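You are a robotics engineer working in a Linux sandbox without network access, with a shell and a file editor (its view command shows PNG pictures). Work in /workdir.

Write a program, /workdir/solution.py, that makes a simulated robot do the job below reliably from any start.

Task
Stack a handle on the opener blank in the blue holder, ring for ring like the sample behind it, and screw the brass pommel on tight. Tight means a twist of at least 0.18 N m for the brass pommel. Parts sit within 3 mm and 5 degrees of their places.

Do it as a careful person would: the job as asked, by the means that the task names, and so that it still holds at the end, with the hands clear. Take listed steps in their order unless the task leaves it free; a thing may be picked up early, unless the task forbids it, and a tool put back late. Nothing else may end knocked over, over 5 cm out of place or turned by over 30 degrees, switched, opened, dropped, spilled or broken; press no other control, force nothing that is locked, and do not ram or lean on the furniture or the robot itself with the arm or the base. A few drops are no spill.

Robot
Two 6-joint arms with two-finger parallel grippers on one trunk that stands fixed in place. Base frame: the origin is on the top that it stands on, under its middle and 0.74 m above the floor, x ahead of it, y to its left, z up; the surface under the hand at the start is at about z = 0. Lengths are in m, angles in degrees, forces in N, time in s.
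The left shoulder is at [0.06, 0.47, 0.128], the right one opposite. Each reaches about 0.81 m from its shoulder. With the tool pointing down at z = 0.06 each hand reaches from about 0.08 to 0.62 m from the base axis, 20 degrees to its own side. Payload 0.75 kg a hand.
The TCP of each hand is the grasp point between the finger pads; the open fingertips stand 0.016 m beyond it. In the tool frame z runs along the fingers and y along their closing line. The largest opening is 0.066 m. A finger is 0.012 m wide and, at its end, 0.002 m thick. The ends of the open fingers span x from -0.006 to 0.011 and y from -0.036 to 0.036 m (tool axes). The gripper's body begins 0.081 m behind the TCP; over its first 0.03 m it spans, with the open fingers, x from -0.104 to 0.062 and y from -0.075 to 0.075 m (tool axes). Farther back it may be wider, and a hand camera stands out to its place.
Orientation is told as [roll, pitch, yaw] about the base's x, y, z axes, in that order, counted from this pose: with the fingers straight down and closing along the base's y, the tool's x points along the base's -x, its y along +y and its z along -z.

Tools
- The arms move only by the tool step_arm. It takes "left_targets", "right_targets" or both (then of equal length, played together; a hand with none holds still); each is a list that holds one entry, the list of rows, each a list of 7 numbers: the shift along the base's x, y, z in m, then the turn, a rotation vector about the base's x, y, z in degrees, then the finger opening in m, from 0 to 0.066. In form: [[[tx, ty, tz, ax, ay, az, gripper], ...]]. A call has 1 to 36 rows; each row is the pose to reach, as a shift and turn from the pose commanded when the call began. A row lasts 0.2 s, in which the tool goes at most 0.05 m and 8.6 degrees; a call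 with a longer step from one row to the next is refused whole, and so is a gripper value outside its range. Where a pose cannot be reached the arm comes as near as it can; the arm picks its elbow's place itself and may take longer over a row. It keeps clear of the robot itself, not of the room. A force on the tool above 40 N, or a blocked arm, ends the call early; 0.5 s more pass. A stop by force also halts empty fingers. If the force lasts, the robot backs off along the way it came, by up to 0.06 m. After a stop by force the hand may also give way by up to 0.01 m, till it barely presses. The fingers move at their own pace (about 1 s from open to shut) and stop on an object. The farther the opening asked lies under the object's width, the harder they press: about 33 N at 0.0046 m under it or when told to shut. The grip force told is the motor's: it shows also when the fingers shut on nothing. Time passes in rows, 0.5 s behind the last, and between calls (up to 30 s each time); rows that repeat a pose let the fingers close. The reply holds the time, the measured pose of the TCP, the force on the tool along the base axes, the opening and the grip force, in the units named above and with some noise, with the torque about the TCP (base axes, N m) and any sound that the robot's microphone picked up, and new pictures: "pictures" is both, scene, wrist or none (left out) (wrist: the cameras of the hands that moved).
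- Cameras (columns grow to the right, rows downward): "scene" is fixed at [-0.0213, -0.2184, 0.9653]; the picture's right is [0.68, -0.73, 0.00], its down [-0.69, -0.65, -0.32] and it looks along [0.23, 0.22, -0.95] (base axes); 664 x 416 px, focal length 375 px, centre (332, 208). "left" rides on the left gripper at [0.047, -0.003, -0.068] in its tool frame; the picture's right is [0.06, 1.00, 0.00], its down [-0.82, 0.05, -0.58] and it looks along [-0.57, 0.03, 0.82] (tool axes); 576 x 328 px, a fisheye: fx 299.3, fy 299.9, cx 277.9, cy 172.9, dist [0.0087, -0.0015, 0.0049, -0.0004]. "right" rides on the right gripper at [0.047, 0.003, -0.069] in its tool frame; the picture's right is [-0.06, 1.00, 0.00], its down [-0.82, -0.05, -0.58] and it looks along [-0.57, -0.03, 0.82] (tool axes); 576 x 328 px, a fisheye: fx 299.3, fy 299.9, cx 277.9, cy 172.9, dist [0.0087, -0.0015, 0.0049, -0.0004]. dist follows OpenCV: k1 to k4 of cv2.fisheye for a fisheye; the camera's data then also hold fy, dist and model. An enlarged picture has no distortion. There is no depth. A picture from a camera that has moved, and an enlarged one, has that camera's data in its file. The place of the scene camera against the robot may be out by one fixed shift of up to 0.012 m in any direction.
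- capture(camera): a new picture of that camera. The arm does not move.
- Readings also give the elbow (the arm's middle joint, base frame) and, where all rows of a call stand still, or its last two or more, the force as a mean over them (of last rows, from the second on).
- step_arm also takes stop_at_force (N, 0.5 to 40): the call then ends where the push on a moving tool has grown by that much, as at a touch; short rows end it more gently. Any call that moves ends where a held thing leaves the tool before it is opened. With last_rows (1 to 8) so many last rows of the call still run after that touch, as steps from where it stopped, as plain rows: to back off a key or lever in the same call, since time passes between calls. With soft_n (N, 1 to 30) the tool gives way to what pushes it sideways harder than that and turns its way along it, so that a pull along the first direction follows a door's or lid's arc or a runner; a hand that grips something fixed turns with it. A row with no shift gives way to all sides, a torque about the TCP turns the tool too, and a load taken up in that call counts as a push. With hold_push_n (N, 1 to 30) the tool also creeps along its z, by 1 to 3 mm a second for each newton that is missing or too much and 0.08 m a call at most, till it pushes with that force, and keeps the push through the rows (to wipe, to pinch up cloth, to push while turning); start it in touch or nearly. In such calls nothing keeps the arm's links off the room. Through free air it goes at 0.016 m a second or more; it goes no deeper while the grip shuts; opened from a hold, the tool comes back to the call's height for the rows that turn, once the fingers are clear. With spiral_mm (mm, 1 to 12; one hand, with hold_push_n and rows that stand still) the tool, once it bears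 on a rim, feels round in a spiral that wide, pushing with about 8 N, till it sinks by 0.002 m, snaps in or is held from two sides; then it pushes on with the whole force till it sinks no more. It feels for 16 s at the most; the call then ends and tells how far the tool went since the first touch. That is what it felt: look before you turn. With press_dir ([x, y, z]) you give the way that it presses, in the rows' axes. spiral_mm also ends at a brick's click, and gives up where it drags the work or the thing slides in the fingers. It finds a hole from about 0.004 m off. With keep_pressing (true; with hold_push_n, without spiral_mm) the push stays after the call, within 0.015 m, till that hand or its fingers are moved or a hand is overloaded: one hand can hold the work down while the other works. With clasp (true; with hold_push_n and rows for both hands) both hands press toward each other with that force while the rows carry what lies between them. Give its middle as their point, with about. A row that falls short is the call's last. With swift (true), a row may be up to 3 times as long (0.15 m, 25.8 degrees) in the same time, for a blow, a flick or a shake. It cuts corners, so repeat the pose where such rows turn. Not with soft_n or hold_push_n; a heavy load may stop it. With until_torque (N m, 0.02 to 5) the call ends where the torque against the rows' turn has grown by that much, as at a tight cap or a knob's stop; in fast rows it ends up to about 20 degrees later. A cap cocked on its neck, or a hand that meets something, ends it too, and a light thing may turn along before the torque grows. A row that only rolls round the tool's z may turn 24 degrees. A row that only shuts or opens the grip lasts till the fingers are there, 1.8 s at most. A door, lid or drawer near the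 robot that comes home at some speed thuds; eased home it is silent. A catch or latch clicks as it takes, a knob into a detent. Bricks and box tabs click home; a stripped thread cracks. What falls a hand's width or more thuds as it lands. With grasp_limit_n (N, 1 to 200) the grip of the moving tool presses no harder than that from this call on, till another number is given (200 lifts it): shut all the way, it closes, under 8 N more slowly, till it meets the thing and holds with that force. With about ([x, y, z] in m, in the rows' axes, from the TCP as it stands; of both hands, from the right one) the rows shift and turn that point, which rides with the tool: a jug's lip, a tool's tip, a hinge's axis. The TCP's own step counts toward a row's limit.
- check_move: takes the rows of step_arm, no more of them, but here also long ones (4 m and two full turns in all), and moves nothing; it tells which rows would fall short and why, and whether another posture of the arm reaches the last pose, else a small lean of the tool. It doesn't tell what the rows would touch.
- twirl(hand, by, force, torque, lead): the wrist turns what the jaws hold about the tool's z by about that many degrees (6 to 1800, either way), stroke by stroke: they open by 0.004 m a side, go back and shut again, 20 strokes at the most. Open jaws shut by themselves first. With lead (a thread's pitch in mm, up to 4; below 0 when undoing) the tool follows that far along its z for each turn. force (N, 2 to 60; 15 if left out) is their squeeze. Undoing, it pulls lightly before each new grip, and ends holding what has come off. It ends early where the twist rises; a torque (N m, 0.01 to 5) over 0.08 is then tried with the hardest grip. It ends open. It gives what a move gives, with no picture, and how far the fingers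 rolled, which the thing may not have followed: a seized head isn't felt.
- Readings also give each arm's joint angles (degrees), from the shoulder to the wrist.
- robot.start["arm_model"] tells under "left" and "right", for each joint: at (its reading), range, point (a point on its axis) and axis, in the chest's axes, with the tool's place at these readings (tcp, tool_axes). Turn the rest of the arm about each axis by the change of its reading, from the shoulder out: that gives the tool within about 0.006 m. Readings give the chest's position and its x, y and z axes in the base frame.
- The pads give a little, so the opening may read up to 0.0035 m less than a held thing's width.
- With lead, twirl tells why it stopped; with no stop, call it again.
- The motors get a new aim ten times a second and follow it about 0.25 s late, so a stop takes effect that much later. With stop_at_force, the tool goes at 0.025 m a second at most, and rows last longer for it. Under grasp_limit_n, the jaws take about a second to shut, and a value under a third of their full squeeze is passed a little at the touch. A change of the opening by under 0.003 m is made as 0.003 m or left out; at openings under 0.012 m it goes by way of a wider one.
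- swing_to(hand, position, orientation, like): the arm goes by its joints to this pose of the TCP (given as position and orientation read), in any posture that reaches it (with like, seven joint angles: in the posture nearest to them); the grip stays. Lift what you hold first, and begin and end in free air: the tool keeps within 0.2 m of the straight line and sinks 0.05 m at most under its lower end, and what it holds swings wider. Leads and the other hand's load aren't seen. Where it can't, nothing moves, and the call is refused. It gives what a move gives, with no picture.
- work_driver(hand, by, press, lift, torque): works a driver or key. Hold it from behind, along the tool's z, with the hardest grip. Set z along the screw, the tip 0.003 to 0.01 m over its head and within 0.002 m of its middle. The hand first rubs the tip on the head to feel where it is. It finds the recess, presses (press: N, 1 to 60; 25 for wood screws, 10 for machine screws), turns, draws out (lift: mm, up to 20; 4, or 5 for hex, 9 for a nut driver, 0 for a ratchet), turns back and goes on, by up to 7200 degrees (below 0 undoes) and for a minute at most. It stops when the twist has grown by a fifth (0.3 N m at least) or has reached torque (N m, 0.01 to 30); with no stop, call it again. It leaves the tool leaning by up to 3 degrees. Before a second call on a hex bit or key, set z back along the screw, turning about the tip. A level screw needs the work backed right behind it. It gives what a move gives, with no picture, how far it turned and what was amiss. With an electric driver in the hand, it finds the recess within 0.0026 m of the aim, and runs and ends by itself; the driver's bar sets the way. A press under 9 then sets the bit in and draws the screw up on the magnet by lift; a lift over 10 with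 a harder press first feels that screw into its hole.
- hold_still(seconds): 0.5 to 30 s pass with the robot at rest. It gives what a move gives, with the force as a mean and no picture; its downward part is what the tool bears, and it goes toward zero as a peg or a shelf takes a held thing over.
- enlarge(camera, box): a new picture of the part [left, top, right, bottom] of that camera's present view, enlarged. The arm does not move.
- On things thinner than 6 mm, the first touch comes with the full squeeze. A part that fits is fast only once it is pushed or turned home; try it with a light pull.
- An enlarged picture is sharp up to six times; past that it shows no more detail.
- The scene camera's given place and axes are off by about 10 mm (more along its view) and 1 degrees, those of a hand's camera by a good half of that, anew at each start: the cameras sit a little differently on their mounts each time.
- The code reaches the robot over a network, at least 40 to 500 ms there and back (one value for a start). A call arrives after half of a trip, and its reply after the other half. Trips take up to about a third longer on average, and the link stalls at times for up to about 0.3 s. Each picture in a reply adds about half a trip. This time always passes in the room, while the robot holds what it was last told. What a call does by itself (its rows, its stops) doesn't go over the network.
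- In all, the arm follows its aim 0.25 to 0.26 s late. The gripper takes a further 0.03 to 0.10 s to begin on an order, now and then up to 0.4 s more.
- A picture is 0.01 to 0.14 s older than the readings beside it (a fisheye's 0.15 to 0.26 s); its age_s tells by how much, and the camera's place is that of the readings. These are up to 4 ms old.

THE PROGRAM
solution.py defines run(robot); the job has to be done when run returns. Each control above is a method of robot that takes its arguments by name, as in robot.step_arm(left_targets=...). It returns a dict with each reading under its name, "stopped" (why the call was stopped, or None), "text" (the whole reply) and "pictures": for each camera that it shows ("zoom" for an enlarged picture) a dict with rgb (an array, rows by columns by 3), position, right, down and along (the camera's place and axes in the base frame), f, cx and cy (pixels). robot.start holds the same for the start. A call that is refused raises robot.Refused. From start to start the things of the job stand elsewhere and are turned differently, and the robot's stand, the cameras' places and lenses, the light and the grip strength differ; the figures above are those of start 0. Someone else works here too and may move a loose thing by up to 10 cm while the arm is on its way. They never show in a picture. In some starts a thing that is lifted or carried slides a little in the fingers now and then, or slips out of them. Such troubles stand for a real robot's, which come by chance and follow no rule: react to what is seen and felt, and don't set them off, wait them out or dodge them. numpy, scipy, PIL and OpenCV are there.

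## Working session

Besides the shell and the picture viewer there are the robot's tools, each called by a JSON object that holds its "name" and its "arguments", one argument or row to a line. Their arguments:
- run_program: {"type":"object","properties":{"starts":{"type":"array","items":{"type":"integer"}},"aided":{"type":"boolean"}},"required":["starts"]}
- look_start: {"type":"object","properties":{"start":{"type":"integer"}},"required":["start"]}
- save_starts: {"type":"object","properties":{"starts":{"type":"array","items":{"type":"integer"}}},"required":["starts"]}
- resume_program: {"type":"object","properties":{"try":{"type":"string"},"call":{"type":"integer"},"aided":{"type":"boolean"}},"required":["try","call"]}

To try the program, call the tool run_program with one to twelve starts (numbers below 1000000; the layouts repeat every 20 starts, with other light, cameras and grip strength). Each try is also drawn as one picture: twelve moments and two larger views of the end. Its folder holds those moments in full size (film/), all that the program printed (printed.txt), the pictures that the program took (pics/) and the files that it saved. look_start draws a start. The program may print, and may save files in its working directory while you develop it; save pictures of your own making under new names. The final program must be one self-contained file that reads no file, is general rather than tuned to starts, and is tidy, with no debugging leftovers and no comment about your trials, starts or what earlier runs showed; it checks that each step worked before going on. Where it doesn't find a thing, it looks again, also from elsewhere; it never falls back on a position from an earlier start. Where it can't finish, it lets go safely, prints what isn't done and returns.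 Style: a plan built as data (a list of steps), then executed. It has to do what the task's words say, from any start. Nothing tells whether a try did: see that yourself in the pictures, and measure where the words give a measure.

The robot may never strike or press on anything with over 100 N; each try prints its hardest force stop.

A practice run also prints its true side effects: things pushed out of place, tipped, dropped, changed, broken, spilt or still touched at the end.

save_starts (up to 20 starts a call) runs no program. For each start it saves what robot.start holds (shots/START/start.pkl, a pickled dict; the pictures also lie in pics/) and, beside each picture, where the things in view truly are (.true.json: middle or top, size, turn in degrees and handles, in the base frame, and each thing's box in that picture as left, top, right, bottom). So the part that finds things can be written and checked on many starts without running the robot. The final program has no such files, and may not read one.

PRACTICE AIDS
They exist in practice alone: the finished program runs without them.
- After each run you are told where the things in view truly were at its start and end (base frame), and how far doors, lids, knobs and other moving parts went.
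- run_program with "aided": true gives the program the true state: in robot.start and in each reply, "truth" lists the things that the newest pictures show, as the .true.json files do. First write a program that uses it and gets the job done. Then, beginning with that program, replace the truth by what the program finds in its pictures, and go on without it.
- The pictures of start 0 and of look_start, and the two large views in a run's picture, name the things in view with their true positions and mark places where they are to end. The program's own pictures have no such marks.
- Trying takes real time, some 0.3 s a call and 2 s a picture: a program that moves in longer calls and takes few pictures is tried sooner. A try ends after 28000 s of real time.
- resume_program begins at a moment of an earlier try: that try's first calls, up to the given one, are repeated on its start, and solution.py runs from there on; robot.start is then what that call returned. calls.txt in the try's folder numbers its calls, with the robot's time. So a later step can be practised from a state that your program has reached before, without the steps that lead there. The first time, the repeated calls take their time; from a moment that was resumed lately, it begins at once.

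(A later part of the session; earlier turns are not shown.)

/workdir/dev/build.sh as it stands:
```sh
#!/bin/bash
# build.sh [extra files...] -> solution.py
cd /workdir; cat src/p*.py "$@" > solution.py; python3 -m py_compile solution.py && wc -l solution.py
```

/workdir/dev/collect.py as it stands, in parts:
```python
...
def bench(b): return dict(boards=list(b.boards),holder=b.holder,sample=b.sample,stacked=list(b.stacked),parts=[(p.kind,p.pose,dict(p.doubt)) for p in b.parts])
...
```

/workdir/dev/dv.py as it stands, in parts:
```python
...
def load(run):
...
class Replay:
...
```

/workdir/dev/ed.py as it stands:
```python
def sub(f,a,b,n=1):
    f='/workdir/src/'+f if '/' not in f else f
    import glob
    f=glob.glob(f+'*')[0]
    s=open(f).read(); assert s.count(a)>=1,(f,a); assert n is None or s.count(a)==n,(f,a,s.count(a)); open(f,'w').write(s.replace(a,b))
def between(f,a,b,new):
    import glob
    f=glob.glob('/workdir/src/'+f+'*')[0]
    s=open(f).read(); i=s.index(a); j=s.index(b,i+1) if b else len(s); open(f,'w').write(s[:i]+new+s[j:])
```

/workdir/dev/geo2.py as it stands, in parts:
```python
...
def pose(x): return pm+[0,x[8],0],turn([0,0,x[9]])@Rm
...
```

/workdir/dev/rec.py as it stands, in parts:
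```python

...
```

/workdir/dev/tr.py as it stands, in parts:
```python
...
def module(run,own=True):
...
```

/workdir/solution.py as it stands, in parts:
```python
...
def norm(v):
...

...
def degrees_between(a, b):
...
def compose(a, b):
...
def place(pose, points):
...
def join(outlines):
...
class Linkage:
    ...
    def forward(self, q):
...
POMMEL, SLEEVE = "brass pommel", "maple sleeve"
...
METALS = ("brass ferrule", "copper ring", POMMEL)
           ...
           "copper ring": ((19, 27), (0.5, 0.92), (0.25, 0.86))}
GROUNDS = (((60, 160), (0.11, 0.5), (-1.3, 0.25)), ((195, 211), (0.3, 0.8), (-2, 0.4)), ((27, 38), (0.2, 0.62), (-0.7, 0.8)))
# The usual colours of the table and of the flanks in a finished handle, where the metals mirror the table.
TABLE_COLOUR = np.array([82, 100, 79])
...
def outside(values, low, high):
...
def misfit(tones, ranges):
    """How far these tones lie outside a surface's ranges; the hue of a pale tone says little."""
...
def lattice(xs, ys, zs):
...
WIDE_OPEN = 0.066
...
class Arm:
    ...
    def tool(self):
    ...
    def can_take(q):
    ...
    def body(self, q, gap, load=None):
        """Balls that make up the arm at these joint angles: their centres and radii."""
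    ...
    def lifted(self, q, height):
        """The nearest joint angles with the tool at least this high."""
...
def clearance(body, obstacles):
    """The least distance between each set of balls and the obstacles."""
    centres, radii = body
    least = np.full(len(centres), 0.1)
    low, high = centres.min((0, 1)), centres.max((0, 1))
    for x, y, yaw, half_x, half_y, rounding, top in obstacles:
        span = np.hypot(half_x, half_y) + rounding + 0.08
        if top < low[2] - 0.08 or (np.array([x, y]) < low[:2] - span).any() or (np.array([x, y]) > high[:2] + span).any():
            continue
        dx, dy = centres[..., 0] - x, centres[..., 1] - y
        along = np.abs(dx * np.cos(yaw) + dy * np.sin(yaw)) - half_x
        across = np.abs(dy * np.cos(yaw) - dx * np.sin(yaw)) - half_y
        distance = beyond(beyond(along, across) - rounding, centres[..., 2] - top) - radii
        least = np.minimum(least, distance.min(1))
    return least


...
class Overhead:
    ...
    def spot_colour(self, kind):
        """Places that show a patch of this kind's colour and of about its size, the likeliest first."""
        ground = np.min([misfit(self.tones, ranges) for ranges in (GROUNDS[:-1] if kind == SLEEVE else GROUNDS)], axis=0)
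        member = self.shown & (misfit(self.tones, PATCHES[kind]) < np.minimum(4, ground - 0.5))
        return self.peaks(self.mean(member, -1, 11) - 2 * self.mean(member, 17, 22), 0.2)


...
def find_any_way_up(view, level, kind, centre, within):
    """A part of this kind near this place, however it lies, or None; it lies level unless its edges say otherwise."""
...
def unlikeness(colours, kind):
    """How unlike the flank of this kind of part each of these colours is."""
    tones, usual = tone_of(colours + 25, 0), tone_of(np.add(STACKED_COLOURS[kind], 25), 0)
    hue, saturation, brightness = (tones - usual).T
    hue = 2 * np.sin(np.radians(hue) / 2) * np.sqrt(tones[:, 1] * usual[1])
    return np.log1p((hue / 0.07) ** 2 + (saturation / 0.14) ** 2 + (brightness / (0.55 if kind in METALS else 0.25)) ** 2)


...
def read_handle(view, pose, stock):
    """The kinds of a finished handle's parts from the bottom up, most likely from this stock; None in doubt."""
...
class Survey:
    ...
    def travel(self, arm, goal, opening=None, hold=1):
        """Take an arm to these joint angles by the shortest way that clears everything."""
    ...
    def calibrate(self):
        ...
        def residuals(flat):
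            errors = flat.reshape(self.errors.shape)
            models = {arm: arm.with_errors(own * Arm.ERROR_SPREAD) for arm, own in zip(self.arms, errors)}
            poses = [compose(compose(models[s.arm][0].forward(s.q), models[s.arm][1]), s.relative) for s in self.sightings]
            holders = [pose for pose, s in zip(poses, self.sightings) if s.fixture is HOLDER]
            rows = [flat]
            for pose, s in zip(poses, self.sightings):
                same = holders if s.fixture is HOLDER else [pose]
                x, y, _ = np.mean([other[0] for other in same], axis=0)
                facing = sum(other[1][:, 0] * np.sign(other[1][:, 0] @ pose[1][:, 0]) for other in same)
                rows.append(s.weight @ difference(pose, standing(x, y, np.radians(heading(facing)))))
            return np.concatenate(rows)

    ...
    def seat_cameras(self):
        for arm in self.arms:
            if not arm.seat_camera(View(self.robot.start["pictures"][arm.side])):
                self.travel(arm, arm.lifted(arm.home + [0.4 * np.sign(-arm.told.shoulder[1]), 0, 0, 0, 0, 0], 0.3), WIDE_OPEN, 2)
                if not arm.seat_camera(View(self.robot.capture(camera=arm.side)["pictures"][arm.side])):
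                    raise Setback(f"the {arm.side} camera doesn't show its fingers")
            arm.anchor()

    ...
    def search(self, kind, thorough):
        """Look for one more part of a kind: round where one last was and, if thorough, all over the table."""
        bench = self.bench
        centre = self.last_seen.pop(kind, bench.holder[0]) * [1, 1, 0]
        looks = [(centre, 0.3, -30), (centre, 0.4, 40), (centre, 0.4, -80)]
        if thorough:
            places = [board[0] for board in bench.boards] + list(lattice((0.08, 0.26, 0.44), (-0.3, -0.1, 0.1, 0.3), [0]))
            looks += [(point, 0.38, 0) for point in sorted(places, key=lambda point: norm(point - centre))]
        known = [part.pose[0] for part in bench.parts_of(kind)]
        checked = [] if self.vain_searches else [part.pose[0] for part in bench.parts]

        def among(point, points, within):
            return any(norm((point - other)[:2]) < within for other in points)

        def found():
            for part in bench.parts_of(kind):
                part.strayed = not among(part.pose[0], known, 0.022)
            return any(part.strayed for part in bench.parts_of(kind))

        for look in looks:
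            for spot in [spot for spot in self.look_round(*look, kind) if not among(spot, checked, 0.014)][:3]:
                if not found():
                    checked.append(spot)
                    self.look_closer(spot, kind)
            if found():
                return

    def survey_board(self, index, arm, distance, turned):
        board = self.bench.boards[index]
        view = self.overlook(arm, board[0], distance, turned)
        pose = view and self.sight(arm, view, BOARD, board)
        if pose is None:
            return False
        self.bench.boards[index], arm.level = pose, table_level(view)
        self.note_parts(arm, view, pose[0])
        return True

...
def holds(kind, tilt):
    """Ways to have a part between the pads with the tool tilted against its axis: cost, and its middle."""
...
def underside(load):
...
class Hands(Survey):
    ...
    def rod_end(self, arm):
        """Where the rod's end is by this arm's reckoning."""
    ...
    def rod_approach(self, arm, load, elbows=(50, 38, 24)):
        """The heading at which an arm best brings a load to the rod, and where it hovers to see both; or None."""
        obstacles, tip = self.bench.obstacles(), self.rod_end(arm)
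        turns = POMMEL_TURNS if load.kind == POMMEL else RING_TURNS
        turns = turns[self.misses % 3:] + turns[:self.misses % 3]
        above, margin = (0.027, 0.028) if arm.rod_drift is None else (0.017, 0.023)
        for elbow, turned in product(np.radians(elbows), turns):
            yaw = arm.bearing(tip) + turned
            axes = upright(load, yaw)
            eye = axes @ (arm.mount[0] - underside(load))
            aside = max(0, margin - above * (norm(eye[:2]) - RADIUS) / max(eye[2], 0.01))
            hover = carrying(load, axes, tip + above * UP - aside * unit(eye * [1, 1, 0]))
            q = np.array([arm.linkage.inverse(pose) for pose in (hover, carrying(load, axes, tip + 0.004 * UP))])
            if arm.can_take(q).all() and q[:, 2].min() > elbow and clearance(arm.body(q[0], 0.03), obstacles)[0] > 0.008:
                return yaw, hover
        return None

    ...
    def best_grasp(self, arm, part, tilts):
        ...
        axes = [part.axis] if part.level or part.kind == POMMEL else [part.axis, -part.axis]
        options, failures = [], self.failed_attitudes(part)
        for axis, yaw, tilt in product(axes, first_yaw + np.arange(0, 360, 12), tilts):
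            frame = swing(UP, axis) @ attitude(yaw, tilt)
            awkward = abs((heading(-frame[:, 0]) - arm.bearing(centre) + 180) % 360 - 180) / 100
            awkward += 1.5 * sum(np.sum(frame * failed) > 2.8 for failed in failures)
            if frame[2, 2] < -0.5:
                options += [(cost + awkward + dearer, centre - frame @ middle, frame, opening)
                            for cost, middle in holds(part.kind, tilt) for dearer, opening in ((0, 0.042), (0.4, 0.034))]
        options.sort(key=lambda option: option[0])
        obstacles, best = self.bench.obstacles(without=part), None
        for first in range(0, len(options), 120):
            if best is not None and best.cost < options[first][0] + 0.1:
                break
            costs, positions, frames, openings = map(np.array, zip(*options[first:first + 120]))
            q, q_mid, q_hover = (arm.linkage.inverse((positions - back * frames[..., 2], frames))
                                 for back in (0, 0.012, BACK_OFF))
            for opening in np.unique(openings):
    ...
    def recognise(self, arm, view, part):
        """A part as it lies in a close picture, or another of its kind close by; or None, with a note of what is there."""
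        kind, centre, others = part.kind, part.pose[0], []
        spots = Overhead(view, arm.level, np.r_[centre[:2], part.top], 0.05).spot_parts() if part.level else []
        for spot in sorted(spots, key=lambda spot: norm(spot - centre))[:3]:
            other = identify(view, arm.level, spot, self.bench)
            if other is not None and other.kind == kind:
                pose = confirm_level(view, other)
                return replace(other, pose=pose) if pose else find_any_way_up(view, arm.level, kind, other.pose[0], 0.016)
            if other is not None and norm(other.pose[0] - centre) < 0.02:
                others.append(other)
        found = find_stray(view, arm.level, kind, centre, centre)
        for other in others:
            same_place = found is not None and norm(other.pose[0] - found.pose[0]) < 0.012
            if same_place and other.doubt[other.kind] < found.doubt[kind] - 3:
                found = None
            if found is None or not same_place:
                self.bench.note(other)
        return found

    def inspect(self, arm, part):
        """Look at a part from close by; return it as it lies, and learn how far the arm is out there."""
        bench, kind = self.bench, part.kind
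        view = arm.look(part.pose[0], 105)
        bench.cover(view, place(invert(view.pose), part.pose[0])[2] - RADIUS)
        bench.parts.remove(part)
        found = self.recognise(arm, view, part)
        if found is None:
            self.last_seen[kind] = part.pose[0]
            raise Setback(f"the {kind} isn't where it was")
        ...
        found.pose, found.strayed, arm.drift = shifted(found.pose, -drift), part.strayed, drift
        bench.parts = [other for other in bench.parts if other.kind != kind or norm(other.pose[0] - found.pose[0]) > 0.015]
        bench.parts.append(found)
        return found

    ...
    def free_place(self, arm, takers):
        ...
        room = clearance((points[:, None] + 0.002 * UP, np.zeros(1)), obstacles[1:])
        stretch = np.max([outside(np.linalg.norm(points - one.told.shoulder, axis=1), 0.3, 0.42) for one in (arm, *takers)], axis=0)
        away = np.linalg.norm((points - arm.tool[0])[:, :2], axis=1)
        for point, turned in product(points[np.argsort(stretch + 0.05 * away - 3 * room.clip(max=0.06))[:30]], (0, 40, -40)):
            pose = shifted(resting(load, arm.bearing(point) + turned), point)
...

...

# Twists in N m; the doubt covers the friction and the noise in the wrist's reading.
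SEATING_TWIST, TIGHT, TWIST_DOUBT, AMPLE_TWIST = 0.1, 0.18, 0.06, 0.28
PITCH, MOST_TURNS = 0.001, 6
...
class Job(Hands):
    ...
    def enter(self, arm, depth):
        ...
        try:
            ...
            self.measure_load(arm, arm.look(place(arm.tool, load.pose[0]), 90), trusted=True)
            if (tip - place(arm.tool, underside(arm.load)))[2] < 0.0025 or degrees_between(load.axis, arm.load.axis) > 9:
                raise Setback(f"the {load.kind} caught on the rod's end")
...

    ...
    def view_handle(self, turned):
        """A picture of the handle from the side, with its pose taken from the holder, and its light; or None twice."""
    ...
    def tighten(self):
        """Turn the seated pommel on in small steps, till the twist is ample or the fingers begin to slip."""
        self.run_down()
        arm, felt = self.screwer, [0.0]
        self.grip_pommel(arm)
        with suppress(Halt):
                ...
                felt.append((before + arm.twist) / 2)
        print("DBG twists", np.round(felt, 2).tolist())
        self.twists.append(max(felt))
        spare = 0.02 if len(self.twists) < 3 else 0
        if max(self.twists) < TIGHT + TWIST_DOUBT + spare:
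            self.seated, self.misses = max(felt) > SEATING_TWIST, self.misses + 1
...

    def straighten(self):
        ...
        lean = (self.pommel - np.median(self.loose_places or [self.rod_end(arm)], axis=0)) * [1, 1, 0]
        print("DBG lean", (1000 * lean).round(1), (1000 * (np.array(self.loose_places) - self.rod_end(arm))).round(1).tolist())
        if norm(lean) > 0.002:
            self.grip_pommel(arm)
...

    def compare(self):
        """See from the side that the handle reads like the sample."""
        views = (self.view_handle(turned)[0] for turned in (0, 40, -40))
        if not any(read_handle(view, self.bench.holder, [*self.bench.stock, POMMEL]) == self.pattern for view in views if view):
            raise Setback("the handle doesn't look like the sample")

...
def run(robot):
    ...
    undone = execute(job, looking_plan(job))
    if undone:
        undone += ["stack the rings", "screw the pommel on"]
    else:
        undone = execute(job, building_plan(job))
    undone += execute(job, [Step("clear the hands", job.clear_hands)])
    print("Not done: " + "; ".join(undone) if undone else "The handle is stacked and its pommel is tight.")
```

```bash
cd /workdir/dev; python3 - <<'EOF'
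from ed import *
sub('p4','''GROUNDS = (((60, 160), (0.11, 0.5), (-1.3, 0.25)), ((195, 211), (0.3, 0.8), (-2, 0.4)), ((27, 38), (0.2, 0.62), (-0.7, 0.8)))''',
'''GROUNDS = (((60, 160), (0.11, 0.5), (-1.3, 0.25)), ((195, 211), (0.3, 0.8), (-2, 0.4)),
           ((27, 38), (0.2, 0.62), (-0.7, 0.8)))''')
sub('p7','''        if top < low[2] - 0.08 or (np.array([x, y]) < low[:2] - span).any() or (np.array([x, y]) > high[:2] + span).any():''',
'''        if top < low[2] - 0.08 or outside(np.array([x, y]), low[:2], high[:2]).max() > span:''')
sub('p7','''        ground = np.min([misfit(self.tones, ranges) for ranges in (GROUNDS[:-1] if kind == SLEEVE else GROUNDS)], axis=0)
''','''        grounds = GROUNDS[:-1] if kind == SLEEVE else GROUNDS
        ground = np.min([misfit(self.tones, ranges) for ranges in grounds], axis=0)
''')
sub('p7','''    return np.log1p((hue / 0.07) ** 2 + (saturation / 0.14) ** 2 + (brightness / (0.55 if kind in METALS else 0.25)) ** 2)''',
'''    gloss = 0.55 if kind in METALS else 0.25
    return np.log1p((hue / 0.07) ** 2 + (saturation / 0.14) ** 2 + (brightness / gloss) ** 2)''')
sub('p8','''            poses = [compose(compose(models[s.arm][0].forward(s.q), models[s.arm][1]), s.relative) for s in self.sightings]''',
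'''            poses = [compose(compose(models[s.arm][0].forward(s.q), models[s.arm][1]), s.relative)
                     for s in self.sightings]''')
sub('p8','''                self.travel(arm, arm.lifted(arm.home + [0.4 * np.sign(-arm.told.shoulder[1]), 0, 0, 0, 0, 0], 0.3), WIDE_OPEN, 2)''',
'''                inward = arm.home + [0.4 * np.sign(-arm.told.shoulder[1]), 0, 0, 0, 0, 0]
                self.travel(arm, arm.lifted(inward, 0.3), WIDE_OPEN, hold=2)''')
sub('p8','''            places = [board[0] for board in bench.boards] + list(lattice((0.08, 0.26, 0.44), (-0.3, -0.1, 0.1, 0.3), [0]))''',
'''            places = [*(board[0] for board in bench.boards), *lattice((0.08, 0.26, 0.44), (-0.3, -0.1, 0.1, 0.3), [0])]''')
sub('p9','''            if arm.can_take(q).all() and q[:, 2].min() > elbow and clearance(arm.body(q[0], 0.03), obstacles)[0] > 0.008:''',
'''            in_reach = arm.can_take(q).all() and q[:, 2].min() > elbow
            if in_reach and clearance(arm.body(q[0], 0.03), obstacles)[0] > 0.008:''')
sub('p9','''                            for cost, middle in holds(part.kind, tilt) for dearer, opening in ((0, 0.042), (0.4, 0.034))]''',
'''                            for cost, middle in holds(part.kind, tilt)
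                            for dearer, opening in ((0, 0.042), (0.4, 0.034))]''')
sub('p9','''        """A part as it lies in a close picture, or another of its kind close by; or None, with a note of what is there."""''',
'''        """A part as it lies in a close picture, or one of its kind close by; or None, noting what is there instead."""''')
sub('p9','''                return replace(other, pose=pose) if pose else find_any_way_up(view, arm.level, kind, other.pose[0], 0.016)''',
'''                if pose is None:
                    return find_any_way_up(view, arm.level, kind, other.pose[0], 0.016)
                return replace(other, pose=pose)''')
sub('p9','''        bench.parts = [other for other in bench.parts if other.kind != kind or norm(other.pose[0] - found.pose[0]) > 0.015]''',
'''        bench.parts = [other for other in bench.parts
                       if other.kind != kind or norm(other.pose[0] - found.pose[0]) > 0.015]''')
sub('p9','''        stretch = np.max([outside(np.linalg.norm(points - one.told.shoulder, axis=1), 0.3, 0.42) for one in (arm, *takers)], axis=0)
        away = np.linalg.norm((points - arm.tool[0])[:, :2], axis=1)
        for point, turned in product(points[np.argsort(stretch + 0.05 * away - 3 * room.clip(max=0.06))[:30]], (0, 40, -40)):''',
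'''        reaches = [np.linalg.norm(points - one.told.shoulder, axis=1) for one in (arm, *takers)]
        away = np.linalg.norm((points - arm.tool[0])[:, :2], axis=1)
        costs = outside(np.array(reaches), 0.3, 0.42).max(0) + 0.05 * away - 3 * room.clip(max=0.06)
        for point, turned in product(points[np.argsort(costs)[:30]], (0, 40, -40)):''')
sub('pa','''            if (tip - place(arm.tool, underside(arm.load)))[2] < 0.0025 or degrees_between(load.axis, arm.load.axis) > 9:''',
'''            sunk = (tip - place(arm.tool, underside(arm.load)))[2]
            if sunk < 0.0025 or degrees_between(load.axis, arm.load.axis) > 9:''')
sub('pa','''        print("DBG lean", (1000 * lean).round(1), (1000 * (np.array(self.loose_places) - self.rod_end(arm))).round(1).tolist())
''','')
sub('pa','''        print("DBG twists", np.round(felt, 2).tolist())
''','')
sub('pa','''        views = (self.view_handle(turned)[0] for turned in (0, 40, -40))
        if not any(read_handle(view, self.bench.holder, [*self.bench.stock, POMMEL]) == self.pattern for view in views if view):''',
'''        views, stock = (self.view_handle(turned)[0] for turned in (0, 40, -40)), [*self.bench.stock, POMMEL]
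        if not any(read_handle(view, self.bench.holder, stock) == self.pattern for view in views if view):''')
sub('pa','''# Twists in N m; the doubt covers the friction and the noise in the wrist's reading.
SEATING_TWIST, TIGHT, TWIST_DOUBT, AMPLE_TWIST = 0.1, 0.18, 0.06, 0.28''','''# Twists in N m; the doubt covers the friction and the noise in the wrist's reading.
SEATING_TWIST, TIGHT, TWIST_DOUBT, SPARE_TWIST, AMPLE_TWIST = 0.1, 0.18, 0.06, 0.02, 0.28''')
sub('pa','''        spare = 0.02 if len(self.twists) < 3 else 0
        if max(self.twists) < TIGHT + TWIST_DOUBT + spare:''','''        if max(self.twists) < TIGHT + TWIST_DOUBT + SPARE_TWIST * (len(self.twists) < 3):''')
sub('pa','''"""Turn the seated pommel on in small steps, till the twist is ample or the fingers begin to slip."""''',
'''"""Turn the seated pommel on in small steps, till the twist is ample or the fingers begin to slip.

        The first grips are asked for some twist to spare.
        """''')
sub('pa','''    print("Not done: " + "; ".join(undone) if undone else "The handle is stacked and its pommel is tight.")''',
'''    if undone:
        print("Not done: " + "; ".join(undone))
    else:
        print(f"The handle is stacked and its pommel is tight; the wrist read {max(job.twists):.2f} N m.")''')
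EOF
./build.sh; cd ..; awk 'length>120{print FILENAME": "FNR": "length}' solution.py; grep -n DBG solution.py; cd dev; export OMP_NUM_THREADS=1
cat > rp.py <<'EOF'
"""rp.py RUN: replay a run with the present src and compare the calls"""
from tr import *
run=sys.argv[1]; M=module(run,own=False); L=load(run)
class R(Replay):
    worst=0
    def __getattr__(s,n):
        g=Replay.__getattr__(s,n)
        def f(**k):
            r=g(**k); o=s.log[s.i][1]
            for key in k:
                if isinstance(k[key],list):
                    a,b=np.array(k[key],float),np.array(o.get(key,[]),float)
                    e=np.abs(a-b).max() if a.shape==b.shape else 99
                    if e>R.worst+1e-9 and e>1e-4: print('differs at',s.i,n,key,round(e,4)); R.worst=e
            return r
        return f
try: M.run(R(L))
except End as e: print('End',e)
EOF
(python3 rp.py 032_start52 > ../tmp/a.txt 2>&1 & python3 rp.py 032_start39 > ../tmp/b.txt 2>&1; wait); cat ../tmp/a.txt ../tmp/b.txt
```

```text
2242 solution.py
differs at 37 step_arm left_targets 0.0005
differs at 56 step_arm left_targets 0.0028
differs at 94 step_arm right_targets 0.0061
differs at 114 step_arm right_targets 0.0085
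differs at 188 step_arm right_targets 0.05
differs at 281 step_arm right_targets 0.9133
differs at 318 enlarge box 1.0
screw the pommel down: the hand doesn't come to rest round the pommel
tighten the pommel: the twist rose to only 0.25 N m
The handle is stacked and its pommel is tight; the wrist read 0.28 N m.
differs at 38 step_arm left_targets 0.0003
differs at 55 step_arm left_targets 0.0013
differs at 72 step_arm left_targets 0.0017
differs at 147 step_arm right_targets 0.0018
differs at 258 step_arm right_targets 0.0347
The handle is stacked and its pommel is tight; the wrist read 0.30 N m.
```

```bash
cd /workdir; dev/build.sh dev/rec.py; cp -r src tmp/src_v10; df -h /workdir | tail -1; du -sh runs
```

```text
2260 solution.py
/dev/vda        252G  6.4G   75G   8% /
3.4G	runs
```

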